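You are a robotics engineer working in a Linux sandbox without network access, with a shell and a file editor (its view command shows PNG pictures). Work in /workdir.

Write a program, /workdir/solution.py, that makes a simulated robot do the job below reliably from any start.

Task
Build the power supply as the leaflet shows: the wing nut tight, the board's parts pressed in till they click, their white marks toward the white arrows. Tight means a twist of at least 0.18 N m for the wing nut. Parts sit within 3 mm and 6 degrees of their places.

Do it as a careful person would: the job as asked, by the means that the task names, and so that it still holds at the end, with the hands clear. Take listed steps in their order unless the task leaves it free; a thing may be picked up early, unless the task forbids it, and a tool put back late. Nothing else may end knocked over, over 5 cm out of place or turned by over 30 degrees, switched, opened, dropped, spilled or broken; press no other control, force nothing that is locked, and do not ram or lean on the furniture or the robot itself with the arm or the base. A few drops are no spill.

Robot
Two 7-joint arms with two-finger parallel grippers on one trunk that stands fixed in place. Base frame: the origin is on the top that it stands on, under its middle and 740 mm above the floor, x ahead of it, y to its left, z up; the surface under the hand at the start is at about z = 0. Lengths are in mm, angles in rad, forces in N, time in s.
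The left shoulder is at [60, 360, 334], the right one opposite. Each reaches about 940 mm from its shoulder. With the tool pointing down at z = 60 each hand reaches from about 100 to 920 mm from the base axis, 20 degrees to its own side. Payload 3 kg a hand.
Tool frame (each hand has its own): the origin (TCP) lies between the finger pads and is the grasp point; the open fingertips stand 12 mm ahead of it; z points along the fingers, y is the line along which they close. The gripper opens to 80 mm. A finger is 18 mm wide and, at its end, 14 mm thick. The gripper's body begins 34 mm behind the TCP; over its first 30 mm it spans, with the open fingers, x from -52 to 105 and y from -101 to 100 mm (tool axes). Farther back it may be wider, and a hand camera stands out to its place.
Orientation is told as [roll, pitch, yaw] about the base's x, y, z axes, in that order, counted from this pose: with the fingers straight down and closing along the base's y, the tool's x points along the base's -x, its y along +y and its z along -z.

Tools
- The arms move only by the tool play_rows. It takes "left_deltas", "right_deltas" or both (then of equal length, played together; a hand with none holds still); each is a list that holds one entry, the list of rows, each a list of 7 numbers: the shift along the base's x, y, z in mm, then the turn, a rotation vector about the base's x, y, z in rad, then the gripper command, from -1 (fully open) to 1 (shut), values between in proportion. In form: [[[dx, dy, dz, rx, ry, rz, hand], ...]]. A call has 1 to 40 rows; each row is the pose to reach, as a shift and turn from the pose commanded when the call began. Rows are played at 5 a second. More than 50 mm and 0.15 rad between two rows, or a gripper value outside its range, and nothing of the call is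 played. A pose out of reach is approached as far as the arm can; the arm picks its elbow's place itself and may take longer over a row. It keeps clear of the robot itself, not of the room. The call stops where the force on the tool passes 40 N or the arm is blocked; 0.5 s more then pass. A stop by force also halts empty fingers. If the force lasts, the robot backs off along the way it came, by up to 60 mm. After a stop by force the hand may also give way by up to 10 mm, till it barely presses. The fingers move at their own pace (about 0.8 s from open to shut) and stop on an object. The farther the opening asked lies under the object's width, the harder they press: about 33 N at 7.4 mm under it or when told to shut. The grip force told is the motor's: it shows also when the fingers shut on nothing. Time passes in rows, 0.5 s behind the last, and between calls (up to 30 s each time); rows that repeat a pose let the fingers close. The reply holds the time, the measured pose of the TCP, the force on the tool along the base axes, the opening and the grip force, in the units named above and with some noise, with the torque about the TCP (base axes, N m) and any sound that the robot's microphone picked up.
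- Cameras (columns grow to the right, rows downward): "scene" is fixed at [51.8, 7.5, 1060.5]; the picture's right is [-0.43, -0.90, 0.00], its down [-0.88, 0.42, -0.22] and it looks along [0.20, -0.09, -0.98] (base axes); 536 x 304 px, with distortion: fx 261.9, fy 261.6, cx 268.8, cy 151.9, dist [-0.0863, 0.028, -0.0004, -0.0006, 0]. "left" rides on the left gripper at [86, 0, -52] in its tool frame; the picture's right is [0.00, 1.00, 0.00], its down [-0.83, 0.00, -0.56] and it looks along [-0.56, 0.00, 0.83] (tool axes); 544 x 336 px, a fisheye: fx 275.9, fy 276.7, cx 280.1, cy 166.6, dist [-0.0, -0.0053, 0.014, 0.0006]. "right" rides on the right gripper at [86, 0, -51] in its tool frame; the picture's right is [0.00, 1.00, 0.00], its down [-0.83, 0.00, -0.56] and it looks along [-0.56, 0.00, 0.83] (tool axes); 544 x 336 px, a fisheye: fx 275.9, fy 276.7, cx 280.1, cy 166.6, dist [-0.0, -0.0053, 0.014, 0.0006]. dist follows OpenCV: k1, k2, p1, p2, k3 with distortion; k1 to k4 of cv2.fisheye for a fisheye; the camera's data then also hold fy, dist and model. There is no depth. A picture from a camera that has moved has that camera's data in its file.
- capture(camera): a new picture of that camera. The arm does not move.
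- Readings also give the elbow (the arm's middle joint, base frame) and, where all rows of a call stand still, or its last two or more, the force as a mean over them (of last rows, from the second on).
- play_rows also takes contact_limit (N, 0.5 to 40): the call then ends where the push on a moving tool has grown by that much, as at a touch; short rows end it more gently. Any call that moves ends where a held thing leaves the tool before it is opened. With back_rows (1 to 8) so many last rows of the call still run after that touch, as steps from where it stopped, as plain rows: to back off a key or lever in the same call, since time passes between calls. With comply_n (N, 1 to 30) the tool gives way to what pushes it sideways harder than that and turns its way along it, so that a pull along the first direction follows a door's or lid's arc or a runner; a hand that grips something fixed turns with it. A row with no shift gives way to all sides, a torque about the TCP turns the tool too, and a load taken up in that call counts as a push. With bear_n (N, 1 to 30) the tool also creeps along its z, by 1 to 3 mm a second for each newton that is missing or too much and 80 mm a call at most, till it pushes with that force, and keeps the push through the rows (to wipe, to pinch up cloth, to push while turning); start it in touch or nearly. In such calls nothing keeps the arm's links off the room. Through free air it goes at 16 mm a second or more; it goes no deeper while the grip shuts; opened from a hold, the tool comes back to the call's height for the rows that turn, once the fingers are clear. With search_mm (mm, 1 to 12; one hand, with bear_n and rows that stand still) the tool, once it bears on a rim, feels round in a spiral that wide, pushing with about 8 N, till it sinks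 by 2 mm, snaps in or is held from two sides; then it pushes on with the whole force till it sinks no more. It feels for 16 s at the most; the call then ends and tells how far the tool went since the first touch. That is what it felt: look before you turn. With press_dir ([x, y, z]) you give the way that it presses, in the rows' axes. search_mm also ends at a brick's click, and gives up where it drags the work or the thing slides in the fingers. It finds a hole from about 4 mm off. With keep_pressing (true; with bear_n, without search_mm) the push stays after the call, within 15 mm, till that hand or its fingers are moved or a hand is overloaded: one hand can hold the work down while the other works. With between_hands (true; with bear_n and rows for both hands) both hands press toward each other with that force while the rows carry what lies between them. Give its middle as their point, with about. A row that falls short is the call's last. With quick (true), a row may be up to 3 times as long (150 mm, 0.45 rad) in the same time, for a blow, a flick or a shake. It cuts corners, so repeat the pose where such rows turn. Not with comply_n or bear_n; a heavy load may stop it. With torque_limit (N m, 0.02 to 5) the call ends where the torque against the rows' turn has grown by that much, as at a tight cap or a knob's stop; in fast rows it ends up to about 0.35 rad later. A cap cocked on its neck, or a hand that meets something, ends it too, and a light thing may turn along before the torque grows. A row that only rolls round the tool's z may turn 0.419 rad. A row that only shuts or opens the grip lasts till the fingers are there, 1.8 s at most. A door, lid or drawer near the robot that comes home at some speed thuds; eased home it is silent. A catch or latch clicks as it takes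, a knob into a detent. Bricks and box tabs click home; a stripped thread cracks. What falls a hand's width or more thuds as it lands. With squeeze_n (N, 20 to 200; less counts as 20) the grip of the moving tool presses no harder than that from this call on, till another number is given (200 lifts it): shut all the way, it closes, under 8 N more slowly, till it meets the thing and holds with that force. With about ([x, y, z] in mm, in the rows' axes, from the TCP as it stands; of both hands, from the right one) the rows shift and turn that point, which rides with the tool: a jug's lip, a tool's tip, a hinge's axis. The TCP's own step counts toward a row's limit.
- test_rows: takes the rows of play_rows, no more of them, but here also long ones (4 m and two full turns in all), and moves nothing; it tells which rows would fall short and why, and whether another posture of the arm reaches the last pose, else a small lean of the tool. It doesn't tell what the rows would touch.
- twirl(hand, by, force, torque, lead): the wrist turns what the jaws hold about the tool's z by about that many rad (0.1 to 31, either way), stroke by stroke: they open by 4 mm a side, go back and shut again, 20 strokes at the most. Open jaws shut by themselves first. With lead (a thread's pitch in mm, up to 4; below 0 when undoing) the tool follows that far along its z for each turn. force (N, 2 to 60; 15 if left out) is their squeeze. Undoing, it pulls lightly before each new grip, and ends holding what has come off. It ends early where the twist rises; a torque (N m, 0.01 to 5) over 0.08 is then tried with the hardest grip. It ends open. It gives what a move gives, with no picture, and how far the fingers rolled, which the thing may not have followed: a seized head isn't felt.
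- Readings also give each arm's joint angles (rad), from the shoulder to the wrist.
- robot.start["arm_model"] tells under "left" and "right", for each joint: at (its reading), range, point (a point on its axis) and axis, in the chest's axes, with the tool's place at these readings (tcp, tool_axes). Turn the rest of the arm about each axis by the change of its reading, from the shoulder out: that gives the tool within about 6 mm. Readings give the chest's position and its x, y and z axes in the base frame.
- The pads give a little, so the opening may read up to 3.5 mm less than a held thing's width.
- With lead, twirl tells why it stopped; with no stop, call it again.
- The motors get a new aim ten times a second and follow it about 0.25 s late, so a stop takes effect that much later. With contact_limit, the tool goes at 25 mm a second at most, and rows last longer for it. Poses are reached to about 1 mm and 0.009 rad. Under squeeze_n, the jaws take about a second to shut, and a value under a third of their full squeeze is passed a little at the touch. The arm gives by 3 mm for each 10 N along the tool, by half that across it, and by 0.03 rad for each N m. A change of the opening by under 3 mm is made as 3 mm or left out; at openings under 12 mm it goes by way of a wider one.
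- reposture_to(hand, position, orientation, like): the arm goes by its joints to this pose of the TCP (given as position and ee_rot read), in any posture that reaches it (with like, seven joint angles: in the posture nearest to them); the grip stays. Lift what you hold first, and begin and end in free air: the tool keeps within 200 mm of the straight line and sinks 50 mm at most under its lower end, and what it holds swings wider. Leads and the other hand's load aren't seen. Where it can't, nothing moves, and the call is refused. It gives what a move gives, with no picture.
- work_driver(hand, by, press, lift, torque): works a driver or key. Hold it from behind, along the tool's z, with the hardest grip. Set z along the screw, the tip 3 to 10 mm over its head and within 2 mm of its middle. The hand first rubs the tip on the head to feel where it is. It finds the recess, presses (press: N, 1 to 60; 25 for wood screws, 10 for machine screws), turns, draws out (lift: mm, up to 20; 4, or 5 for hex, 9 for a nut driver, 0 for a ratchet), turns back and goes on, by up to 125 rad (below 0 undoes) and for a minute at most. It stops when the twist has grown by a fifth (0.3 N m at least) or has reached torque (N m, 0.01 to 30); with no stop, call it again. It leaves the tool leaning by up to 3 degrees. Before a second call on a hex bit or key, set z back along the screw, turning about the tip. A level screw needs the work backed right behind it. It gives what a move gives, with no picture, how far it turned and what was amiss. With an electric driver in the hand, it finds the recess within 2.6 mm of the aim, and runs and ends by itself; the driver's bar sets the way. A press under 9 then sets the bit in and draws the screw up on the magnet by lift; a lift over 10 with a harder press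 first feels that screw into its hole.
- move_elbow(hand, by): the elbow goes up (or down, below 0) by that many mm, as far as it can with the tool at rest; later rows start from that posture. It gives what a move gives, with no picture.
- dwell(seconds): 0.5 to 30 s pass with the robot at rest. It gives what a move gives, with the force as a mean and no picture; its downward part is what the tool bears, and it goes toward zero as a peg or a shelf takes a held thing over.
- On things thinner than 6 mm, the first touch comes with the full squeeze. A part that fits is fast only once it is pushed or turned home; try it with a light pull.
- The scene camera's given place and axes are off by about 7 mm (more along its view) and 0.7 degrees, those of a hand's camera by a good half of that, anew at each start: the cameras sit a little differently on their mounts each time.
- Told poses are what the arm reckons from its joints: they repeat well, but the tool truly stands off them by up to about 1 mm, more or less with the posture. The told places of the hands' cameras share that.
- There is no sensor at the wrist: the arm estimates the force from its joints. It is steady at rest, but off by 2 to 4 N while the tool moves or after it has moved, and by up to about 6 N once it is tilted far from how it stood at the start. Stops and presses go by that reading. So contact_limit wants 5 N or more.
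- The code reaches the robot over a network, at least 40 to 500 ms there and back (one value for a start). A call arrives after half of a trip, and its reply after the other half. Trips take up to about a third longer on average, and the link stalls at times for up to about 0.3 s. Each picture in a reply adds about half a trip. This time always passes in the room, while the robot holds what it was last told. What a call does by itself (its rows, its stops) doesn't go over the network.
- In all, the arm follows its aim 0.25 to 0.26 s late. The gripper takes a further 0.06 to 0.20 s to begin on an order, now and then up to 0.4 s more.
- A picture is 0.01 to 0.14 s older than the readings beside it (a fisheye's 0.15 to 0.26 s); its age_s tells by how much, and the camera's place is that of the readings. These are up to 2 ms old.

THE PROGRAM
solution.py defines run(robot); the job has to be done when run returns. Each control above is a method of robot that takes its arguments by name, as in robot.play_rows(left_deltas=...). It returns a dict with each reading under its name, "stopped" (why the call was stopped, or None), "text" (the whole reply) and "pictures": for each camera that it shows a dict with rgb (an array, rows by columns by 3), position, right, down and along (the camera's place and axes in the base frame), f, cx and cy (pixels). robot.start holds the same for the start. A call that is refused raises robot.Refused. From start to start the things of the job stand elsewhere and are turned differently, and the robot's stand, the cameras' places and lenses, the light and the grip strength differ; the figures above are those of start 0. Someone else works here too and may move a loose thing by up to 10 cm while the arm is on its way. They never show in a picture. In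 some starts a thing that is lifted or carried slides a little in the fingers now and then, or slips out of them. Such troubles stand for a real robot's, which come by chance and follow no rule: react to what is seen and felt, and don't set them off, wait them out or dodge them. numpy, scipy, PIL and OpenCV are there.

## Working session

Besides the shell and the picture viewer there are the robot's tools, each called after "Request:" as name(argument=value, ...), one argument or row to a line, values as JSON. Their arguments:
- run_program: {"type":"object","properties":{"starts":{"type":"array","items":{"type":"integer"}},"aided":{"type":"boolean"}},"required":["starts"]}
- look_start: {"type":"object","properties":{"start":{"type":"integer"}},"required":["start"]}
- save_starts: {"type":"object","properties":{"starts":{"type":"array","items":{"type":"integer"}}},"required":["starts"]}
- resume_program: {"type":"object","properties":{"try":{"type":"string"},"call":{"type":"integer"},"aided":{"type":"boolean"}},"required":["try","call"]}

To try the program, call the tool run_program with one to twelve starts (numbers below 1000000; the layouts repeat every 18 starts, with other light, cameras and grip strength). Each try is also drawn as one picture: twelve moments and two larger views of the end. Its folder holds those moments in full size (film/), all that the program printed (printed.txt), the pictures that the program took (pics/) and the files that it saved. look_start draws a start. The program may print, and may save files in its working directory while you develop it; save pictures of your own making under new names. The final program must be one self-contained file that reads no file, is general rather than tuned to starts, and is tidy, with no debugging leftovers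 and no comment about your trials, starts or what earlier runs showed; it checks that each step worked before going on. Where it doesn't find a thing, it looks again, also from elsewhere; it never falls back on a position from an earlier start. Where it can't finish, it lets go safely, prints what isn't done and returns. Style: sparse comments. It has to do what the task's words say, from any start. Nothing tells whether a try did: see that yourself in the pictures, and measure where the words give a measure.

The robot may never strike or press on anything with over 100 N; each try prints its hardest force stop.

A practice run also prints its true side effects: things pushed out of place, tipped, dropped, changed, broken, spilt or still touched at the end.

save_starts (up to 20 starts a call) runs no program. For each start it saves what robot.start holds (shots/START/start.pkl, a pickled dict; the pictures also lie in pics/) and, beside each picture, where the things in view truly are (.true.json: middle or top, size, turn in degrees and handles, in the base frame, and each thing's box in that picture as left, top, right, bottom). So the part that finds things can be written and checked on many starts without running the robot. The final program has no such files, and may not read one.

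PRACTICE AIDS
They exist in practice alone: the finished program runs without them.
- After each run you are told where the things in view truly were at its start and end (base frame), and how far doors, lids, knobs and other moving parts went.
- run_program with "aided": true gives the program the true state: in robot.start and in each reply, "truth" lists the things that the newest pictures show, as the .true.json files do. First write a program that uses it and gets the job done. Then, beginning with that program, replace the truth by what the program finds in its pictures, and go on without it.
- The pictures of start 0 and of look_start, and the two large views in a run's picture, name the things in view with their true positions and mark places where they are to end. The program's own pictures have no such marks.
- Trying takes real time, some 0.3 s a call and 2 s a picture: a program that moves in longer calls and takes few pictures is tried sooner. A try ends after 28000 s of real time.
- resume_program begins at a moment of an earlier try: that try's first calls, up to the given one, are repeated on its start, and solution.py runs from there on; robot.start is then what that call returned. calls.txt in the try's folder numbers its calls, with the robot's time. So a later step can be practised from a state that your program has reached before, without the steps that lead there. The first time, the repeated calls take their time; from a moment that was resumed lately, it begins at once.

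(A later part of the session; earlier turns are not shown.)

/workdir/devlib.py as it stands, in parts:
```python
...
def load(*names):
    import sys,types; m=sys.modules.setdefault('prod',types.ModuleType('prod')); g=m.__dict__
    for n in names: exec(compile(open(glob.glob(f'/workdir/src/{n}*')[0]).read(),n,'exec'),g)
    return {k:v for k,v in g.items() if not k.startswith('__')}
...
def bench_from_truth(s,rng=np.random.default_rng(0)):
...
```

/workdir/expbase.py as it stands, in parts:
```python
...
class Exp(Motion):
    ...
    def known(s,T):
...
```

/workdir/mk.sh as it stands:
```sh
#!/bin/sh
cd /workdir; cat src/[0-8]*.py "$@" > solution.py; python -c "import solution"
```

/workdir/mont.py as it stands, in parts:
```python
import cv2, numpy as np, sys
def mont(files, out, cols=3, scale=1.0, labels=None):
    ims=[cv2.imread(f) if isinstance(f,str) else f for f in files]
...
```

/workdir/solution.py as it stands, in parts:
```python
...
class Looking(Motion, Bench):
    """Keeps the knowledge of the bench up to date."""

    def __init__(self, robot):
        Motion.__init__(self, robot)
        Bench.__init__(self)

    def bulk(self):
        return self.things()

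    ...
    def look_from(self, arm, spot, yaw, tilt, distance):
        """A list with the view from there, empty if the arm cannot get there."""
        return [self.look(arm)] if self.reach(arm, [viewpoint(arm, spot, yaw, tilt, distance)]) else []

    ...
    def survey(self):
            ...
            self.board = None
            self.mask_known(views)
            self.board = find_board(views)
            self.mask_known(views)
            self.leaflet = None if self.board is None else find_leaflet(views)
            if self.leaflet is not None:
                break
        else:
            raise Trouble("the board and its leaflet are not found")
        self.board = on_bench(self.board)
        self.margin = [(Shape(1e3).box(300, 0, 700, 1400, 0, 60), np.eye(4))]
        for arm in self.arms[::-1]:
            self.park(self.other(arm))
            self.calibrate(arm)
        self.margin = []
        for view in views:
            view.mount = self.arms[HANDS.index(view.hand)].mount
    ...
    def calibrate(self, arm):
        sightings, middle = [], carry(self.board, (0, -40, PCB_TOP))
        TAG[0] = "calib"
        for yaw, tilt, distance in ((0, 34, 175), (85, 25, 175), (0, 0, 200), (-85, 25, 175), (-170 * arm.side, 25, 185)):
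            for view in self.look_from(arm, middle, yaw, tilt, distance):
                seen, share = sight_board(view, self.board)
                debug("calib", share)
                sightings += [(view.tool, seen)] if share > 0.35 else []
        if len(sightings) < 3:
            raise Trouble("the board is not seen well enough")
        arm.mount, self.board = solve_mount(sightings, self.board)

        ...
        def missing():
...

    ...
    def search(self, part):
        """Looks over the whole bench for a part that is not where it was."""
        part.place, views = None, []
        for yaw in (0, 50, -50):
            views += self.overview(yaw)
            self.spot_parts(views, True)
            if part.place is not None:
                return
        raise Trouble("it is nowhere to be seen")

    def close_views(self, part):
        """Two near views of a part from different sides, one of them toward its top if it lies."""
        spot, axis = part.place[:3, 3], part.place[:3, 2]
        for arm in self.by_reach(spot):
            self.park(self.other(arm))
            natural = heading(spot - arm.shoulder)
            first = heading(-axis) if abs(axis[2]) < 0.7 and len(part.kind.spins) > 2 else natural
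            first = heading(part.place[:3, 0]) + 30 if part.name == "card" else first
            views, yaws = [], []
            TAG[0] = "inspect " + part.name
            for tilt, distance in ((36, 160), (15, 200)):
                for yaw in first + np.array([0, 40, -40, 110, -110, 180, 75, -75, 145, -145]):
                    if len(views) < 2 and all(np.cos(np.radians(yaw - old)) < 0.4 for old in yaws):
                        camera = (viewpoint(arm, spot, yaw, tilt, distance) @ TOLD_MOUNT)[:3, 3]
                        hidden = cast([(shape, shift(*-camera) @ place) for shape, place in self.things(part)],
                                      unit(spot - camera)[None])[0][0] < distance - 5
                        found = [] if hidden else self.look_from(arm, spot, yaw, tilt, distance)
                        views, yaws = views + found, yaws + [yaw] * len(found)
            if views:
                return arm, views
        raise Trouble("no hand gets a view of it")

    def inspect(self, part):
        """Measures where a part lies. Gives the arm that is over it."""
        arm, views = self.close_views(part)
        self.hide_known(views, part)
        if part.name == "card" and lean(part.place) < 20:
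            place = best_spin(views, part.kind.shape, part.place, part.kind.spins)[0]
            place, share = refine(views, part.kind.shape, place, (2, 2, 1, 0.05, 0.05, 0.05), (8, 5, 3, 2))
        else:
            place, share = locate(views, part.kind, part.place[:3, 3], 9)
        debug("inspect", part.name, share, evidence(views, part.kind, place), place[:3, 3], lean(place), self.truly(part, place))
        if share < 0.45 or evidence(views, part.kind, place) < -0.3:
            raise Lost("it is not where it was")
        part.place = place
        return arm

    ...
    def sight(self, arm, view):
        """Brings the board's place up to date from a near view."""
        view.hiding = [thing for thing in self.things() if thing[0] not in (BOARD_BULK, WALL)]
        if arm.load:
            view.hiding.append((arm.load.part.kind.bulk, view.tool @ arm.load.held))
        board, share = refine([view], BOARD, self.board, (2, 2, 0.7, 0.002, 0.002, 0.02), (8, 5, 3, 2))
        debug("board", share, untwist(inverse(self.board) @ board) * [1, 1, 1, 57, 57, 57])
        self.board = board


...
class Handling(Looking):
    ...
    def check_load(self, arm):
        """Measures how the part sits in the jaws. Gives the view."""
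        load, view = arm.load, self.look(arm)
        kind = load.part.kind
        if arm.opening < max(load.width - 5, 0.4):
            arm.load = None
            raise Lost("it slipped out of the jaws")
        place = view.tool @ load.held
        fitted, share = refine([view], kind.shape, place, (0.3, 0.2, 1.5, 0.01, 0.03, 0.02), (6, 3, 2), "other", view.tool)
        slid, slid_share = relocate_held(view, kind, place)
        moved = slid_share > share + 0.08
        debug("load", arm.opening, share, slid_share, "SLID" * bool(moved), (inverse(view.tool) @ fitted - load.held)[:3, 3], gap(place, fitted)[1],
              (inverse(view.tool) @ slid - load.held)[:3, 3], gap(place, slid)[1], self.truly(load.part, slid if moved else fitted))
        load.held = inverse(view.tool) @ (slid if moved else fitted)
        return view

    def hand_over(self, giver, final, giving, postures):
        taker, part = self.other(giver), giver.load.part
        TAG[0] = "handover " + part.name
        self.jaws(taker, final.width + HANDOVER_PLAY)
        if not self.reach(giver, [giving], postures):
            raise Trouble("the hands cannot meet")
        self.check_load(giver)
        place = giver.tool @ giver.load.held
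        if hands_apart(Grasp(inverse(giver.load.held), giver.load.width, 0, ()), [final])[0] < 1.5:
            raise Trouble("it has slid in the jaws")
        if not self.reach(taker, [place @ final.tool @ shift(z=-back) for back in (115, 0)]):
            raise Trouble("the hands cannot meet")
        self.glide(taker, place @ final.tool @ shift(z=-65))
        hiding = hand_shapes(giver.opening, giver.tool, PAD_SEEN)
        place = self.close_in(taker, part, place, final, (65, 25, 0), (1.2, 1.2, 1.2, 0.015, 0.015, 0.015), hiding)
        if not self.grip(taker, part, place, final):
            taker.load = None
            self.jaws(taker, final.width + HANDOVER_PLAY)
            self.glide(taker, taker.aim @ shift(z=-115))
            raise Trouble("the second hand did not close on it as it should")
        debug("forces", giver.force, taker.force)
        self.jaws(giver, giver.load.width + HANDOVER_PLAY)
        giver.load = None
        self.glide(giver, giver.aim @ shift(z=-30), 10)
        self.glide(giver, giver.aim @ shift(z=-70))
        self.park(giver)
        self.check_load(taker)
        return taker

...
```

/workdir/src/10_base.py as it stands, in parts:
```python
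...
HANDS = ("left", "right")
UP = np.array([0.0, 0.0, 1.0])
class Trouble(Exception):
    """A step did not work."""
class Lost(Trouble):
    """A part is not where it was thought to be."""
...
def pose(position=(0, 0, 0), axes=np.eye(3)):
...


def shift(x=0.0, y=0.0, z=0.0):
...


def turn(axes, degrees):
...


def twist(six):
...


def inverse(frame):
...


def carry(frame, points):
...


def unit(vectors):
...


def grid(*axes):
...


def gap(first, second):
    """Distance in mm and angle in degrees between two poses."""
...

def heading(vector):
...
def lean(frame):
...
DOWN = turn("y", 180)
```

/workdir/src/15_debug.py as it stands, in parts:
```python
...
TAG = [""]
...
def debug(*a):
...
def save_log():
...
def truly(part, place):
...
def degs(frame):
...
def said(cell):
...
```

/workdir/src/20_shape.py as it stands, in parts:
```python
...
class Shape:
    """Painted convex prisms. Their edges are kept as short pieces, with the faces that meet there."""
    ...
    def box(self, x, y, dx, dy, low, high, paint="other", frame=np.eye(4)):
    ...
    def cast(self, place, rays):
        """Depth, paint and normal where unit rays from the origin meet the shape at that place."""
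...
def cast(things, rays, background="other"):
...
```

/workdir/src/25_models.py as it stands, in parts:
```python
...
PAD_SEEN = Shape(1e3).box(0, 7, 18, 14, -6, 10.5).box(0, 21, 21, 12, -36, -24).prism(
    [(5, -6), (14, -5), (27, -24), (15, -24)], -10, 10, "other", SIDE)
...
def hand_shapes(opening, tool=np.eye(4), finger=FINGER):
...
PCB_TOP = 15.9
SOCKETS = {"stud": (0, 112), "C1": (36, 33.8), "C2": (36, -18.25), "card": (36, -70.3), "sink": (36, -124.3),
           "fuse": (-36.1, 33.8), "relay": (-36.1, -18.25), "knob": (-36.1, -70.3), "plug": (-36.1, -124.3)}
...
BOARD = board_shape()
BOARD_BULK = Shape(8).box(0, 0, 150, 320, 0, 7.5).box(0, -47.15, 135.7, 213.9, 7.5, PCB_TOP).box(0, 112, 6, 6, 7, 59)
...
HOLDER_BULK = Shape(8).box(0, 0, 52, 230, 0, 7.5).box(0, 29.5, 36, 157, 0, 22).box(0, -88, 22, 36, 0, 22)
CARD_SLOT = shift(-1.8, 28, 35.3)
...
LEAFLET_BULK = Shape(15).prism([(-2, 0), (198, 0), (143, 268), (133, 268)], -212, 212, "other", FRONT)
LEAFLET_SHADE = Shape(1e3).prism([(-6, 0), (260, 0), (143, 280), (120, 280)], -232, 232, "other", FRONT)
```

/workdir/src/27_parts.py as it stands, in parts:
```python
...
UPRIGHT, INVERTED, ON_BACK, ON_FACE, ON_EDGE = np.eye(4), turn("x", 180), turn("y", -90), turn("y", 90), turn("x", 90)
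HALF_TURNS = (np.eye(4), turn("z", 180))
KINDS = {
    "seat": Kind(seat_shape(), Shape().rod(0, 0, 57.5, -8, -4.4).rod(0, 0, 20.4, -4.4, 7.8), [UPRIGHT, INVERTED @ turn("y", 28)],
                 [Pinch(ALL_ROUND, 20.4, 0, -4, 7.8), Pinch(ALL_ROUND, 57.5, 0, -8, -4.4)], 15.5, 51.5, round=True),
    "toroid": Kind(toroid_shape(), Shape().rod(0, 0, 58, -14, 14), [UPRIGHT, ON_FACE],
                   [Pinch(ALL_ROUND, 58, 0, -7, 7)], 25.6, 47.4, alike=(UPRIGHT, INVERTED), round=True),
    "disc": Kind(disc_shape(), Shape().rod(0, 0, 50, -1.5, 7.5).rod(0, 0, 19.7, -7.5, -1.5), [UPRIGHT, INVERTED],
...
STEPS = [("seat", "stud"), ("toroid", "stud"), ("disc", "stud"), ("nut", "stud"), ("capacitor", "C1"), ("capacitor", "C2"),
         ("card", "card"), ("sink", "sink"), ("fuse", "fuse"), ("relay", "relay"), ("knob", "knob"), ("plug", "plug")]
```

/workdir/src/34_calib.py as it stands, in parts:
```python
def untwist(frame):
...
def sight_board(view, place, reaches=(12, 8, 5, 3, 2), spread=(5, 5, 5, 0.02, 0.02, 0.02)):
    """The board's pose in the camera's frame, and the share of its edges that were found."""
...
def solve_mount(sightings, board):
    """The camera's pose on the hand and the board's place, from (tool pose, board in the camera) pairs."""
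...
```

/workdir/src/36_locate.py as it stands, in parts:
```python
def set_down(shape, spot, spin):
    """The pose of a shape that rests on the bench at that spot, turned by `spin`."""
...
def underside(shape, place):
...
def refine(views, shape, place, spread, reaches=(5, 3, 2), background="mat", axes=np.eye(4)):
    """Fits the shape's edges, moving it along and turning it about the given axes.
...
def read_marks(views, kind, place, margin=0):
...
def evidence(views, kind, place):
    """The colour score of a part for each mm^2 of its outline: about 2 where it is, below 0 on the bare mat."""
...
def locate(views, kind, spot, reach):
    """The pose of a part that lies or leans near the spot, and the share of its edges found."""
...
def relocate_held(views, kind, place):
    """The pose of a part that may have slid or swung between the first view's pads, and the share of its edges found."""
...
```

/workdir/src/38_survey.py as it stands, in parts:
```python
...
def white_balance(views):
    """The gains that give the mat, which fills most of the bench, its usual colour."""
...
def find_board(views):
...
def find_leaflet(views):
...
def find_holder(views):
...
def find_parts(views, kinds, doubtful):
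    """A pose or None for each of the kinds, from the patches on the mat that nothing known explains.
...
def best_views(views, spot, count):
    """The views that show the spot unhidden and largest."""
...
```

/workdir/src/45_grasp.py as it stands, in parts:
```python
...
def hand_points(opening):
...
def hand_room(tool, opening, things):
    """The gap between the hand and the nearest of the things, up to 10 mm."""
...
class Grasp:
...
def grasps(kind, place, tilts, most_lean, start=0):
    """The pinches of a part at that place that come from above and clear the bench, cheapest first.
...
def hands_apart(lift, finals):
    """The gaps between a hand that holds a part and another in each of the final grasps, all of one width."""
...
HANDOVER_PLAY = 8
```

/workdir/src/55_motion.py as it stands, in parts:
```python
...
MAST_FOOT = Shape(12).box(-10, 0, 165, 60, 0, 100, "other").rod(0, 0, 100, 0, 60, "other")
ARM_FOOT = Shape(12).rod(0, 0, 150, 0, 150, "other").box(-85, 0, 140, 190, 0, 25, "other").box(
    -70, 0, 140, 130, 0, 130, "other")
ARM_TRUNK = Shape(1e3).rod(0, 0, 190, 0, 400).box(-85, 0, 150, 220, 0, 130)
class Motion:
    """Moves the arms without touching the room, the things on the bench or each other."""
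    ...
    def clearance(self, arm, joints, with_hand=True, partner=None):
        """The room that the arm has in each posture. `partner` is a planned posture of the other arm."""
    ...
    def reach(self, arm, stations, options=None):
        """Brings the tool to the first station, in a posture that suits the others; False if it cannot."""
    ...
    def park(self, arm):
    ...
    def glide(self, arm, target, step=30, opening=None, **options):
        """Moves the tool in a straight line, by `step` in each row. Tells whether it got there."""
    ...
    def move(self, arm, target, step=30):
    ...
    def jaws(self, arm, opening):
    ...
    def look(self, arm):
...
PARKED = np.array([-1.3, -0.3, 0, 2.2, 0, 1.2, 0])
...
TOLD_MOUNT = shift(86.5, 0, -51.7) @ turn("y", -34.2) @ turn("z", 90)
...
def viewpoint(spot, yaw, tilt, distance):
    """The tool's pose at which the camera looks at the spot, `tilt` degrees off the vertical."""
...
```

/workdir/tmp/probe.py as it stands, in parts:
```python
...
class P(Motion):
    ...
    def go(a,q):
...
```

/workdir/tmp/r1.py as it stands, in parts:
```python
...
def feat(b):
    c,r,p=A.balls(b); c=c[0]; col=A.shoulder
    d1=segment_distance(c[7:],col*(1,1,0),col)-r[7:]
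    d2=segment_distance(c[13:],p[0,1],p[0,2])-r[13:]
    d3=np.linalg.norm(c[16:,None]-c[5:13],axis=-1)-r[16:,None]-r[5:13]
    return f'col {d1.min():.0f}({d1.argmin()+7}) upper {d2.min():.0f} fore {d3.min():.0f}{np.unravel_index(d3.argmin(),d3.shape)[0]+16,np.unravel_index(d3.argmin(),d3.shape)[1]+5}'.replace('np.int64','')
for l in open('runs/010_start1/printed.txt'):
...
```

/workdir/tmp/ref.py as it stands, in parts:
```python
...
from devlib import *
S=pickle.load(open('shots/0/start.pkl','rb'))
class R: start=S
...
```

```bash
cd /workdir && cat > src/60_bench.py <<'E'

# ---------------------------------------------------------------- what is known of the bench

@dataclass(eq=False)
class Part:
    name: str
    socket: str
    place: np.ndarray = None    # while it lies loose
    fitted: np.ndarray = None   # in the board's frame, once it is home
    missed: list = field(default_factory=list)      # the hands and tool poses with which a pick failed

    @property
    def kind(self):
        return KINDS[self.name]


@dataclass
class Load:
    part: Part
    held: np.ndarray            # the part in the tool's frame
    width: float
    alike: tuple                # the kind's, less those that have proved wrong
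    doubtful: bool = False
    examined: int = 0
    misfits: int = 0

    def ball(self):
        return np.r_[self.held[:3, 3], np.linalg.norm(self.part.kind.bulk.corners, axis=1).max()]

    def grasp(self):
        return Grasp(inverse(self.held), self.width, 0, ())


def level_yaw(place):
    """The yaw about a part's axis at which the jaws close level."""
    return round(heading(place[2])) if abs(place[2, 2]) < 0.98 else 0


def fits_round(kind, grasp):
    return hand_room(grasp.tool, grasp.width + 1.5, [(kind.bulk, np.eye(4))]) > 0.2


def crowding(room):
    return (max(5 - room, 0) / 3.5) ** 2


def takeovers(lift, finals):
    """The final grasps that leave room for a hand in `lift`, as (cost, grasp), the best of each way."""
    found = {}
    for width in {final.width for final in finals}:
        group = [final for final in finals if final.width == width]
        for final, room in zip(group, hands_apart(lift, group)):
            if room > 2 and final.cost + crowding(room) < found.get(final.way, [np.inf])[0]:
                found[final.way] = (final.cost + crowding(room), final)
    return sorted(found.values(), key=lambda option: option[0])


def set_on_side(kind, grasp, side):
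    """The tool's pose, over the origin, that stands a part on that side as nearly as the hand allows, and the lean left."""
    upright = DOWN @ inverse(grasp.tool)
    turning = Rotation.align_vectors([-UP], [upright[:3, :3] @ side])[0].as_rotvec()
    for left in range(0, 91, 3):
        rest = twist(np.r_[0, 0, 0, turning - unit(turning) * min(np.radians(left), np.linalg.norm(turning))])
        tool = set_down(kind.shape, (0, 0), rest @ pose(axes=upright[:3, :3])) @ grasp.tool
        lowest = carry(tool, hand_points(grasp.width + 10))[:, 2].min()
        if lowest > -1:
            return shift(z=max(1 - lowest, 0)) @ tool, left
    return shift(z=1 - lowest) @ tool, 0


class Bench:
    """The places of the things, and the grasps that they leave room for."""

    def __init__(self):
        self.parts = [Part(*step) for step in STEPS]
        self.board = self.leaflet = self.holder = None
        self.unsurveyed = True

    def things(self, but=None):
        if self.leaflet is None:
            return UNKNOWN_ROOM
        things = [(BOARD_BULK, self.board), (LEAFLET_BULK, self.leaflet), (WALL, shift(self.leaflet[0, 3] + 200))]
        things += [(HOLDER_BULK, self.holder)] * (self.holder is not None) + [(CLUTTER, np.eye(4))] * self.unsurveyed
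        places = [(part, part.place if part.fitted is None else self.board @ part.fitted) for part in self.parts]
        return things + [(part.kind.bulk, place) for part, place in places if place is not None and part is not but]

    def homes(self, part, held, alike):
        """The poses in which the part is home with the hand above it."""
        middle = self.board @ shift(*SOCKETS[part.socket], part.kind.seated)
        homes = [middle @ turned for turned in alike if (turned @ inverse(held))[2, 2] < -0.97]
        if part.kind.round and homes:
            start = heading((homes[0] @ inverse(held))[:, 1])
            homes = [shift(*middle[:3, 3]) @ turn("z", yaw - start) @ pose(axes=homes[0][:3, :3]) for yaw in range(0, 360, 30)]
        return homes

    def room_at_home(self, part, tool, width):
        """The hand's room on letting go. What goes over the stud may drop the last bit."""
        return hand_room(shift(z=1.5 * (part.socket == "stud")) @ tool, width + RELEASE_PLAY, self.things(part))

    def finals(self, part, start, alike):
        """The grasps in which the part can be put home, their costs raised where it is crowded there."""
        kind, rooms, found = part.kind, {}, []

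        def room_at(tool, width):
            key = (width, *np.round(tool[:3].ravel(), 2) + 0.0)
            if key not in rooms:
                rooms[key] = self.room_at_home(part, tool, width)
            return rooms[key]

        for end_up in [UPRIGHT, INVERTED][:1 + any(turned[2, 2] < 0 for turned in alike)]:
            for grasp in grasps(kind, shift(z=kind.seated) @ end_up, (0, 180), 1, start):
                if grasp.cost < 5 and fits_round(kind, grasp):
                    best = 0
                    for home in self.homes(part, inverse(grasp.tool), alike):
                        best = best if best > 5 else max(best, room_at(home @ grasp.tool, grasp.width))
                    if best > 1.3:
                        found.append(Grasp(grasp.tool, grasp.width, grasp.cost + crowding(best), grasp.way))
        return sorted(found, key=lambda grasp: grasp.cost)

    def approach(self, part, grasp):
        """The cost and the opening with which the hand gets to a grasp of a loose part; None if it cannot."""
        tool, things = part.place @ grasp.tool, self.things(part) + FIXTURES
        if not fits_round(part.kind, grasp):
            return None
        options = []
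        for play, cost in ((13, 0), (7, 0.5)):
            opening = grasp.width + play
            room = hand_room(tool, opening, things)
            if room > 1.5 and carry(tool, hand_points(opening))[:, 2].min() > 0.4:
                room = min(room, *(hand_room(tool @ shift(z=-back), opening, things) for back in (15, 40)))
                options += [(cost + crowding(room), opening)] if room > 1.5 else []
                if room > 4:
                    break
        return min(options, default=None)

    def clear_spots(self, part, arm):
        """Spots on the mat with much room round them and easy to reach, the best first."""
        spots = grid(np.arange(220, 541, 20.0), np.arange(-500, 501, 20.0), [10])
        room = np.min([shape.distance(place, spots + (0, 0, z)) for shape, place in self.things(part) + FIXTURES
                       for z in (-5, 60)], 0)
        own, other = (np.linalg.norm(spots[:, :2] - arm.shoulder[:2] * (1, side), axis=1) for side in (1, -1))
        awkward = 0.3 * np.maximum(380 - np.minimum(own, other), 0) + 0.1 * np.maximum(own - 520, 0)
        return spots[np.argsort(awkward - np.minimum(room, 110)), :2]


RELEASE_PLAY = 7
WALL = Shape(1e3).box(100, 0, 200, 3000, 0, 2000)
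CLUTTER = Shape(1e3).box(300, 0, 700, 1400, 0, 60)
UNKNOWN_ROOM = [(Shape(1e3).box(700, 0, 600, 3000, 0, 275), np.eye(4)), (CLUTTER, np.eye(4)), (WALL, shift(680))]
FIXTURES = [(MAST_FOOT, np.eye(4)), (ARM_FOOT, shift(60, 360)), (ARM_FOOT, shift(60, -360))]

E
cat > src/70_looking.py <<'E'

# ---------------------------------------------------------------- looking

class Looking(Motion, Bench):
    """Keeps the knowledge of the bench up to date."""

    def __init__(self, robot):
        Motion.__init__(self, robot)
        Bench.__init__(self)

    def bulk(self):
        return self.things()

    def by_reach(self, spot):
        return sorted(self.arms, key=lambda arm: -arm.side * spot[1])

    def look_from(self, arm, spot, yaw, tilt, distance):
        """A list with the view from there, empty if the arm cannot get there."""
        return [self.look(arm)] if self.reach(arm, [viewpoint(spot, yaw, tilt, distance)]) else []

    def overview(self, yaw):
        views = []
        for arm in self.arms:
            TAG[0] = "survey"
            if not arm.load:
                self.park(self.other(arm))
                for x, y in ((400, 90), (230, 100), (250, 420), (420, 400)):
                    views += self.look_from(arm, (x, y * arm.side, 0), yaw, 0, 420)
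        return views

    def in_the_way(self, but):
        return [thing for thing in self.things(but) if thing[0] is not WALL]

    def find_fixtures(self, views):
        """Finds the board, the leaflet and the holder, and hides them in the views. False if they do not show."""
        masks = [(MAST_FOOT, np.eye(4)), (ARM_TRUNK, shift(60, 360)), (ARM_TRUNK, shift(60, -360))]
        for view in views:
            view.hiding = masks
        board = find_board(views)
        if board is None:
            return False
        if self.board is None or gap(self.board, board)[0] > 4 or gap(self.board, board)[1] > 1.5:
            self.board = board
        masks.append((BOARD_BULK, self.board))
        masks += [(part.kind.bulk, self.board @ part.fitted) for part in self.parts if part.fitted is not None]
        leaflet = find_leaflet(views)
        if leaflet is None:
            return False
        masks.append((LEAFLET_SHADE, leaflet))
        self.leaflet, self.holder = leaflet, find_holder(views)
        masks += [(HOLDER_BULK, self.holder)] * (self.holder is not None)
        return True

    def survey(self):
        """Finds the things on the bench, and learns how the cameras sit on the hands."""
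        for arm in self.arms:
            self.glide(arm, shift(z=max(0, 350 - arm.tool[2, 3])) @ arm.aim)
        views = []
        for yaw in SURVEY_YAWS:
            fresh = self.overview(yaw)
            for arm in self.arms:
                own = [view for view in fresh if view.hand == arm.hand]
                gains = white_balance(own) if own else 1.0
                arm.balance = arm.balance * gains
                for view in own:
                    view.rgb = (view.rgb * gains).astype(np.float32)
            views += fresh
            if self.find_fixtures(views):
                break
        else:
            raise Trouble("the board and its leaflet are not found")
        for arm in self.arms[::-1]:
            self.park(self.other(arm))
            self.calibrate(arm)
        for view in views:
            view.mount = self.arms[HANDS.index(view.hand)].mount
        self.take_stock(views)

    def calibrate(self, arm):
        sightings, middle = [], carry(self.board, (0, -40, PCB_TOP))
        TAG[0] = "calib"
        for yaw, tilt, distance in ((0, 34, 175), (85, 25, 175), (0, 0, 200), (-85, 25, 175), (-170 * arm.side, 25, 185),
                                    (50, 30, 195), (-50, 30, 195), (130, 20, 200), (-130, 20, 200), (180, 10, 220), (0, 20, 230)):
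            for view in self.look_from(arm, middle, yaw, tilt, distance) if len(sightings) < 5 else []:
                seen, share = sight_board(view, self.board)
                debug("calib", yaw, share)
                sightings += [(view.tool, seen)] if share > 0.35 else []
        if len(sightings) < 3:
            raise Trouble("the board is not seen well enough")
        arm.mount, self.board = solve_mount(sightings, self.board)

    def take_stock(self, views):
        """Forgets the parts whose places are bare, and looks in the views for all that are missing."""
        if not self.find_fixtures(views):
            return
        masks, carried = views[0].hiding, [arm.load.part for arm in self.arms if arm.load]
        loose = [part for part in self.parts if part.fitted is None and part not in carried]
        for part in loose:
            if part.name == "card" and self.holder is not None:
                part.place = self.card_in_holder(views)
            elif part.place is not None and evidence(best_views(views, part.place[:3, 3], 2), part.kind, part.place) < -0.3:
                debug("forgotten", part.name)
                part.place = None
        for doubtful in (False, True):
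            masks += [(part.kind.bulk, part.place) for part in loose if part.place is not None]
            loose = [part for part in loose if part.place is None]
            for part, place in zip(loose, find_parts(views, [part.kind for part in loose], doubtful) if loose else []):
                part.place = place
        self.unsurveyed = False

    def card_in_holder(self, views):
        card, slot = KINDS["card"], self.holder @ CARD_SLOT
        near = best_views(views, carry(slot, (0, 0, 12)), 3)
        place = read_marks(near, card, slot)
        debug("card", evidence(near, card, place))
        return place if self.unsurveyed or evidence(near, card, place) > 0.1 else None

    def search(self, part):
        """Looks over the whole bench again, until the part's place is known."""
        views = []
        for yaw in SURVEY_YAWS:
            views += self.overview(yaw)
            self.take_stock(views)
            if part.place is not None or any(arm.load for arm in self.arms):
                return
        raise Trouble("it is nowhere to be seen")

    def close_views(self, part):
        """Two near views of a part from different sides, one of them toward its top if it lies."""
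        spot, axis, hiding = part.place[:3, 3], part.place[:3, 2], self.in_the_way(part)
        TAG[0] = "inspect " + part.name
        for arm in self.by_reach(spot):
            self.park(self.other(arm))
            first = heading(-axis) if abs(axis[2]) < 0.7 and len(part.kind.spins) > 2 else heading(spot - arm.shoulder)
            first = heading(part.place[:3, 0]) + 30 if part.name == "card" else first
            views, yaws = [], []
            for tilt, distance in ((36, 160), (15, 200), (25, 260)):
                for yaw in first + np.array([0, 40, -40, 110, -110, 180, 75, -75, 145, -145]):
                    if len(views) < 2 and all(np.cos(np.radians(yaw - old)) < 0.4 for old in yaws):
                        camera = (viewpoint(spot, yaw, tilt, distance) @ TOLD_MOUNT)[:3, 3]
                        hidden = cast([(shape, shift(*-camera) @ place) for shape, place in hiding],
                                      unit(spot - camera)[None])[0][0] < distance - 5
                        found = [] if hidden else self.look_from(arm, spot, yaw, tilt, distance)
                        views, yaws = views + found, yaws + [yaw] * len(found)
            for view in views:
                view.hiding = hiding
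            if views:
                return arm, views
        raise Trouble("no hand gets a view of it")

    def inspect(self, part):
        """Measures where a part lies. Gives the arm that is over it."""
        arm, views = self.close_views(part)
        kind = part.kind
        if underside(kind.shape, part.place) > 5:
            place, share = refine(views, kind.shape, read_marks(views, kind, part.place),
                                  (2, 2, 1.5, 0.05, 0.05, 0.05), (8, 5, 3, 2))
        else:
            place, share = locate(views, kind, part.place[:3, 3], 9)
            if share < 0.6:
                place, share = max((place, share), locate(views, kind, part.place[:3, 3], 27), key=lambda fit: fit[1])
        debug("inspect", part.name, len(views), share, evidence(views, kind, place), place[:3, 3], lean(place), truly(part, place))
        if share < 0.42 or evidence(views, kind, place) < -0.3:
            part.place = None
            raise Lost("it is not where it was")
        part.place = place
        return arm

    def sight(self, arm, view):
        """Brings the board's place up to date from a near view."""
        view.hiding = [thing for thing in self.in_the_way(None) if thing[0] is not BOARD_BULK]
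        if arm.load:
            view.hiding.append((arm.load.part.kind.bulk, view.tool @ arm.load.held))
        board, share = refine([view], BOARD, self.board, (2, 2, 0.7, 0.002, 0.002, 0.02), (8, 5, 3, 2))
        debug("board", share, degs(inverse(self.board) @ board))
        if share < 0.4:
            raise Lost("the board is not where it was")
        self.board = board

    def check_load(self, arm):
        """Measures how the part sits in the jaws. Gives the view."""
        load, view = arm.load, self.look(arm)
        kind, place = load.part.kind, view.tool @ load.held
        fitted, share = refine([view], kind.shape, place, (0.3, 0.2, 1.5, 0.01, 0.03, 0.003), (6, 3, 2), "other", view.tool)
        slid, slid_share = relocate_held([view], kind, place)
        apart = np.linalg.norm(slid[:3, 3] - fitted[:3, 3]) + np.degrees(np.arccos(min(slid[:3, 2] @ fitted[:3, 2], 1))) / 3
        load.doubtful = (slid_share > share + 0.1 + 0.1 * load.examined and apart > 2
                         or (share < 0.4 or abs(arm.opening - load.width + 1) > 4) and not load.examined)
        debug("load", arm.opening, share, slid_share, "DOUBT" * bool(load.doubtful), (inverse(view.tool) @ fitted - load.held)[:3, 3], gap(place, fitted)[1], (inverse(view.tool) @ slid - load.held)[:3, 3], gap(place, slid)[1], truly(load.part, fitted))
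        if load.doubtful:
            raise Trouble("it has slid in the jaws")
        load.held = inverse(view.tool) @ fitted
        return view

    def examine(self, arm):
        """Shows the held part to the other hand's camera, and measures it in the views of both."""
        load, mate = arm.load, self.other(arm)
        TAG[0] = "examine " + load.part.name
        self.park(mate)
        for x, yaw in ((330, -90), (330, -60), (280, -120), (330, 0)):
            if self.reach(arm, [shift(x, 40 * arm.side, 180) @ turn("z", yaw * arm.side) @ DOWN]):
                break
        views = [self.look(arm)]
        place = views[0].tool @ load.held
        for aside, tilt, distance in ((0, 65, 180), (30, 60, 190), (-30, 60, 190), (0, 50, 240), (40, 75, 240), (-40, 75, 240)):
            if len(views) < 2:
                views += self.look_from(mate, place[:3, 3], heading(arm.tool[:, 0]) + aside, tilt, distance)
        for view in views[1:]:
            view.hiding = hand_shapes(arm.opening, arm.tool, PAD_SEEN)
        found, share = relocate_held(views, load.part.kind, place)
        found = read_marks(views, load.part.kind, found, MARK_MARGIN)
        debug("examine", len(views), share, degs(inverse(views[0].tool) @ found @ inverse(load.held))[3:], (inverse(views[0].tool) @ found - load.held)[:3, 3], truly(load.part, found))
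        load.held, load.doubtful, load.examined = inverse(views[0].tool) @ found, False, load.examined + 1
        self.park(mate)


SURVEY_YAWS = (0, 50, -50)
MARK_MARGIN = 25

E
cat > src/75_handling.py <<'E'

# ---------------------------------------------------------------- picking up and handing over

class Handling(Looking):
    """Gets parts into the grasps in which they can be fitted."""

    def fetch(self, part):
        """Picks a part up: ready to be fitted if that can be done, else for a handover, else anyhow."""
        nearest = self.inspect(part)
        start = level_yaw(part.place)
        finals = self.finals(part, start, part.kind.alike)
        lifts = grasps(part.kind, part.place, range(-170, 181, 10), 52, start)
        for plan in (self.plan_fitting, self.plan_standing if part.name == "nut" else self.plan_handover, self.plan_moving):
            for arm in (nearest, self.other(nearest)):
                choice = plan(arm, part, lifts, finals)
                if choice:
                    debug("plan", plan.__name__, arm.hand, choice[0].way, choice[0].tool[:3, 3], choice[0].cost, choice[1])
                    return self.pick(arm, part, *choice)
        raise Trouble("no hand gets at it")

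    def plan_fitting(self, arm, part, lifts, finals):
        def fitting_cost(grasp):
            way = self.fitting_way(arm, Load(part, inverse(grasp.tool), grasp.width, part.kind.alike))
            return way[0] if way else np.inf

        return self.choose(arm, part, [final for final in finals if lean(part.place @ final.tool @ DOWN) < 35],
                           lambda grasp: 0, fitting_cost)

    def plan_handover(self, arm, part, lifts, finals):
        def square(lift):
            return [final for final in finals if (final.way[1] - lift.way[1]) % 90 == 0]

        def handover_cost(lift):
            way = self.handover_way(arm, Load(part, inverse(lift.tool), lift.width, part.kind.alike), square(lift))
            return way[0] if way else np.inf

        return self.choose(arm, part, [lift for lift in lifts if abs(lift.tool[2, 1]) < 0.5],
                           lambda lift: min([cost for cost, _ in takeovers(lift, square(lift))], default=np.inf), handover_cost)

    def plan_standing(self, arm, part, lifts, finals):
        def tipping_cost(lift):
            left = set_on_side(part.kind, lift, -UP)[1]
            return (left / 12) ** 2 if left <= MOST_TIP else np.inf

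        return self.choose(arm, part, [lift for lift in lifts if lift.tool[2, 2] < -0.3], tipping_cost)

    def plan_moving(self, arm, part, lifts, finals):
        return self.choose(arm, part, lifts, lambda lift: 0)

    def choose(self, arm, part, candidates, rough_cost, full_cost=lambda grasp: 0):
        """The best grasp that the arm gets into, with its opening and postures. The costs are those of what follows."""
        def postures(grasp):
            return self.postures(arm, [part.place @ grasp.tool @ shift(z=-back) for back in (75, 0)], PARKED)

        options, reaching = {}, {}
        for grasp in candidates:
            bound = min([option[0] + 1.5 for option in options.values()] + [options.get(grasp.way, [MOST_COST])[0]])
            gaps = [gap(tool, part.place @ grasp.tool) for hand, tool in part.missed if hand == arm.hand]
            cost = grasp.cost + 3 * sum(distance < 15 and angle < 25 for distance, angle in gaps)
            if cost + reaching.get(grasp.way, 0) < bound:
                cost += rough_cost(grasp)
            way_in = cost + reaching.get(grasp.way, 0) < bound and self.approach(part, grasp)
            if way_in:
                if grasp.way not in reaching:
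                    reaching[grasp.way] = min([cost for cost, _ in postures(grasp)], default=np.inf)
                cost += way_in[0] + reaching[grasp.way]
                if cost < bound:
                    options[grasp.way] = (cost, grasp, way_in[1])
        choices = []
        for cost, grasp, opening in sorted(options.values(), key=lambda option: option[0])[:8]:
            ways = postures(grasp)
            following = full_cost(grasp) if ways else np.inf
            debug("choice", arm.hand, grasp.way, cost, following)
            if following < np.inf:
                choices.append((cost + following, grasp, opening, ways))
                if len(choices) == 3 or following < 3:
                    break
        return min(choices, key=lambda choice: choice[0])[1:] if choices else None

    def fitting_way(self, arm, load):
        """The cost, the home and the postures above it for a part that is held so; None if there is no way."""
        part, grasp, ways = load.part, inverse(load.held), []
        homes = [(self.room_at_home(part, home @ grasp, load.width), home) for home in self.homes(part, load.held, load.alike)]
        homes = [(crowding(room) + 0.2 * (1 + (home @ grasp)[0, 0]), home) for room, home in homes if room > 0.3]
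        for cost, home in sorted(homes, key=lambda option: option[0]):
            stations = [shift(z=part.kind.travel + 50) @ home @ grasp, home @ grasp]
            stations += [home @ turn("z", -yaw) @ grasp for yaw in (100, 200) if part.name == "nut"]
            postures = self.postures(arm, stations, PARKED)
            if postures:
                ways.append((cost + postures[0][0], home, postures))
                if len(ways) == 3 or postures[0][0] < 1:
                    break
        return min(ways, key=lambda way: way[0], default=None)

    def handover_way(self, giver, load, finals):
        """The cost, the taker's grasp, and the giver's pose and postures for a handover; None if there is no way."""
        ways = []
        for cost, final in takeovers(load.grasp(), finals)[:6]:
            fitting = self.fitting_way(self.other(giver), Load(load.part, inverse(final.tool), final.width, load.alike))
            meeting = fitting and self.meeting(giver, load.grasp(), final)
            if meeting:
                ways.append((cost + fitting[0] + meeting[0], final, *meeting[1:]))
                if len(ways) == 2 or fitting[0] + meeting[0] < 3:
                    break
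        return min(ways, key=lambda way: way[0], default=None)

    def meeting(self, giver, lift, final):
        """Where the hands can meet: cost, the giver's pose and its postures; None if nowhere."""
        taker, (to_giver, to_taker) = self.other(giver), (-lift.tool[:3, 2], -final.tool[:3, 2])
        between = unit(to_giver - to_taker)
        upward = to_giver + to_taker + 0.2 * lift.tool[:3, 0] * (to_giver @ to_taker < -0.9)
        upward = unit(upward - between * (upward @ between))
        level = pose(axes=np.array([np.cross(between, upward) * giver.side, between * giver.side, upward]))
        found = []
        for x, z, roll, yaw in MEETINGS:
            place = shift(x, 0, z) @ turn("z", yaw) @ turn("y", roll) @ level
            giving = self.postures(giver, [place @ lift.tool @ shift(z=-back) for back in (0, 100)], PARKED)
            taking = giving and self.postures(taker, [place @ final.tool @ shift(z=-back) for back in (115, 0)], giving[0][1])
            if taking:
                found.append((giving[0][0] + taking[0][0], place @ lift.tool, giving))
                if found[-1][0] < 2.2 or len(found) == 4:
                    break
        return min(found, key=lambda option: option[0], default=None)

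    def close_in(self, arm, part, place, grasp, backs, spread, hiding):
        """Moves the open hand onto a part in stages, looking at each, and shuts it. Gives what it then holds."""
        views, kind, tool = [], part.kind, place @ grasp.tool
        background = "mat" if place[2, 3] < 30 else "other"
        for back in backs + (None,):
            views.append(self.look(arm))
            views[-1].hiding = hiding
            fitted, share = refine(views[-2:], kind.shape, place, spread, (7, 4, 2), background)
            debug("close_in", back, share, evidence(views[-1:], kind, fitted), degs(inverse(place) @ fitted), truly(part, fitted))
            tool, place = fitted @ inverse(place) @ tool, read_marks(views, kind, fitted, MARK_MARGIN)
            gap(place, fitted)[1] > 0.01 and debug("marks", degs(inverse(fitted) @ place)[3:])
            if share < 0.35 or evidence(views[-1:], kind, place) < -1:
                raise Trouble("it has gone")
            if back:
                self.move(arm, tool @ shift(z=-back), 20)
            elif back == 0 and not self.glide(arm, tool, 5, contact_limit=9):
                debug("stopped", said(self), (inverse(arm.tool) @ tool)[:3, 3])
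                if gap(arm.tool, tool)[0] > 2.5:
                    raise Trouble("the fingers did not get round it")
                self.glide(arm, arm.tool @ shift(z=-0.8))
        opening = arm.asked
        self.jaws(arm, 0)
        astray = untwist(inverse(arm.tool) @ tool)
        debug("grip", arm.opening, grasp.width, degs(twist(astray)), self.reply[arm.hand + "_grip_force"])
        if not max(grasp.width - 4.5, 0.4) < arm.opening < grasp.width + 2:
            self.jaws(arm, opening)
            raise Trouble("the jaws did not close on it as they should")
        return twist(astray * CENTRED) @ inverse(tool) @ place

    def pick(self, arm, part, grasp, opening, postures):
        TAG[0] = "pick " + part.name
        part.missed.append((arm.hand, part.place @ grasp.tool))
        self.park(self.other(arm))
        self.jaws(arm, opening)
        if not self.reach(arm, [part.place @ grasp.tool @ shift(z=-75)], postures):
            raise Trouble("the hand does not get above it")
        held = self.close_in(arm, part, part.place, grasp, (28, 0), (1.5, 1.5, 0.4, 0.01, 0.01, 0.03), self.in_the_way(part))
        arm.load, part.place = Load(part, held, grasp.width, part.kind.alike), None
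        self.move(arm, shift(z=14) @ arm.aim, 7)
        self.glide(arm, shift(z=25) @ arm.aim @ shift(z=-45))
        part.missed.pop()
        self.check_load(arm)

    def hand_over(self, giver):
        """Passes the part to the other hand, in a grasp in which it can be fitted. False if there is no way."""
        taker, load = self.other(giver), giver.load
        TAG[0] = "handover " + load.part.name
        closing, pointing = inverse(load.held)[:3, 1:3].T
        start = round(heading(closing if abs(closing[2]) < 0.5 else pointing))
        way = self.handover_way(giver, load, self.finals(load.part, start, load.alike))
        if not way:
            return False
        _, final, giving, postures = way
        debug("handover", way[0], final.way, final.tool[:3, 3], final.cost, giving[:3, 3])
        self.park(taker)
        self.jaws(taker, final.width + HANDOVER_PLAY)
        if not self.reach(giver, [giving], postures):
            return False
        self.check_load(giver)
        place = giver.tool @ load.held
        if hands_apart(load.grasp(), [final])[0] < 1.2:
            raise Trouble("it has slid in the jaws")
        if not self.reach(taker, [place @ final.tool @ shift(z=-back) for back in (115, 0)]):
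            raise Trouble("the hands cannot meet")
        self.move(taker, place @ final.tool @ shift(z=-65))
        load.doubtful, load.misfits = True, load.misfits + 1
        held = self.close_in(taker, load.part, place, final, (25, 0), (1.2, 1.2, 1.2, 0.015, 0.015, 0.015),
                             hand_shapes(giver.opening, giver.tool, PAD_SEEN))
        debug("forces", giver.force, taker.force)
        giver.load, taker.load = None, Load(load.part, held, final.width, load.alike)
        self.jaws(giver, load.width + HANDOVER_PLAY)
        self.glide(giver, giver.aim @ shift(z=-30), 10)
        self.glide(giver, giver.aim @ shift(z=-70))
        self.park(giver)
        self.check_load(taker)
        return True

    def lay_down(self, arm):
        """Lays the part on a clear spot of the mat, on the side that points away from the hand; the nut upright."""
        load, part, grasp = arm.load, arm.load.part, arm.load.grasp()
        TAG[0] = "lay " + part.name
        pointing = grasp.tool[:3, 2]
        sides = np.vstack([np.eye(3), -np.eye(3)] + [unit(pointing * (1, 1, 0))] * (not part.kind.pinches[0].yaws))
        side = sides[np.argmax(sides @ pointing)]
        if part.name == "nut" and pointing[2] < -0.3 and set_on_side(part.kind, grasp, -UP)[1] <= MOST_TIP + 6:
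            side = -UP
        resting, opening = set_on_side(part.kind, grasp, side)[0], load.width + 10
        debug("lay", side, set_on_side(part.kind, grasp, side)[1])
        self.park(self.other(arm))
        for spot in self.clear_spots(part, arm)[:90:3]:
            tools = [shift(*spot) @ turn("z", yaw) @ resting for yaw in range(0, 360, 45)]
            ways = [(self.postures(arm, [shift(z=80) @ tool, tool]), tool) for tool in tools
                    if hand_room(tool, opening, self.things(part) + FIXTURES) > 9]
            postures, tool = min(ways, key=lambda way: way[0][0][0] if way[0] else np.inf, default=([], None))
            if postures and self.reach(arm, [shift(z=80) @ tool], postures):
                self.glide(arm, shift(z=22) @ tool)
                self.glide(arm, shift(z=0.3) @ tool, 3, contact_limit=7)
                place = arm.tool @ load.held
                rest = Rotation.align_vectors([-UP], [place[:3, :3] @ side])[0].as_matrix() @ place[:3, :3]
                arm.load, part.place = None, set_down(part.kind.shape, place[:2, 3], pose(axes=rest))
                self.jaws(arm, opening)
                self.glide(arm, arm.aim @ shift(z=-75))
                return
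        raise Trouble("there is no clear spot to lay it on")


MOST_COST, MOST_TIP = 16, 27
CENTRED = (1, 0, 1, 0, 1, 0)    # the jaws centre and square what they close on
MEETINGS = [(x, z, roll, yaw) for yaw in (0, 30, -30) for x, z in ((330, 170), (390, 260), (260, 230)) for roll in (0, -35, 35)]

E
cat > src/80_fitting.py <<'E'

# ---------------------------------------------------------------- fitting

class Assembly(Handling):
    """Puts the parts in their places."""

    def install(self, part):
        reason, troubled = "it took too many steps", False
        for _ in range(MOST_STEPS):
            try:
                if troubled:
                    self.stand_back()
                troubled = False
                self.advance(part)
            except Trouble as trouble:
                debug("TROUBLE", part.name, trouble)
                reason, troubled = trouble, True
            if part.fitted is not None:
                return
        raise Trouble(reason)

    def advance(self, part):
        """Takes the next step that brings the part nearer to its place."""
        arm = next((arm for arm in self.arms if arm.load), None)
        if arm is None:
            return self.search(part) if part.place is None else self.fetch(part)
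        if arm.load.doubtful:
            return self.examine(arm)
        if arm.load.misfits < 2 or part.name == "card":
            way = self.fitting_way(arm, arm.load)
            if way:
                return self.fit(arm, *way[1:])
            if part.name != "nut" and self.hand_over(arm):
                return None
        return self.lay_down(arm)

    def stand_back(self):
        """Draws the hands back from whatever they are near, an empty one first."""
        for arm in sorted(self.arms, key=lambda arm: arm.load is not None):
            if self.clearance(arm, arm.joints)[0] < 12:
                self.glide(arm, arm.aim @ shift(z=-70), 15)
            if not arm.load:
                self.park(arm)

    def fit(self, arm, home, postures):
        load, part, kind = arm.load, arm.load.part, arm.load.part.kind
        TAG[0] = "fit " + part.name
        in_board = inverse(self.board) @ home

        def goal(height):
            return self.board @ shift(z=height) @ in_board @ inverse(load.held)

        self.park(self.other(arm))
        if not self.reach(arm, [goal(kind.travel + 50)], postures):
            load.misfits += 1
            raise Trouble("the hand does not get above its socket")
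        try:
            for height in (5, 3):
                self.sight(arm, self.check_load(arm))
                self.move(arm, goal(kind.travel + height))
        except Lost:
            self.stand_back()
            self.search(part)
            raise
        self.clicked = False
        seated = {"nut": self.screw, "seat": self.thread, "toroid": self.thread, "disc": self.thread}.get(part.name, self.press)
        if not seated(arm, goal):
            self.glide(arm, goal(kind.travel + 30), 10)
            raise Trouble("it did not go home")
        arm.load, part.fitted = None, in_board
        self.jaws(arm, load.width + RELEASE_PLAY)
        self.glide(arm, shift(z=20) @ arm.aim, 10)
        self.glide(arm, shift(z=50) @ arm.aim)
        self.verify(arm, part)

    def height(self, arm):
        """How far the held part is above its place."""
        return (inverse(self.board) @ arm.tool @ arm.load.held)[2, 3] - arm.load.part.kind.seated

    def lower(self, arm, goal, depth):
        """Lowers the part to that height, feeling for the way in if it lands on a rim."""
        travel = arm.load.part.kind.travel
        for _ in range(3):
            self.glide(arm, goal(depth), 2, contact_limit=8)
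            debug("touch", self.height(arm), (inverse(goal(0)) @ arm.tool)[:2, 3], arm.force, said(self))
            if self.height(arm) < max(travel - 2.5, 0) and arm.load.part.socket != "stud" or self.height(arm) < depth + 4:
                break
            before = self.height(arm)
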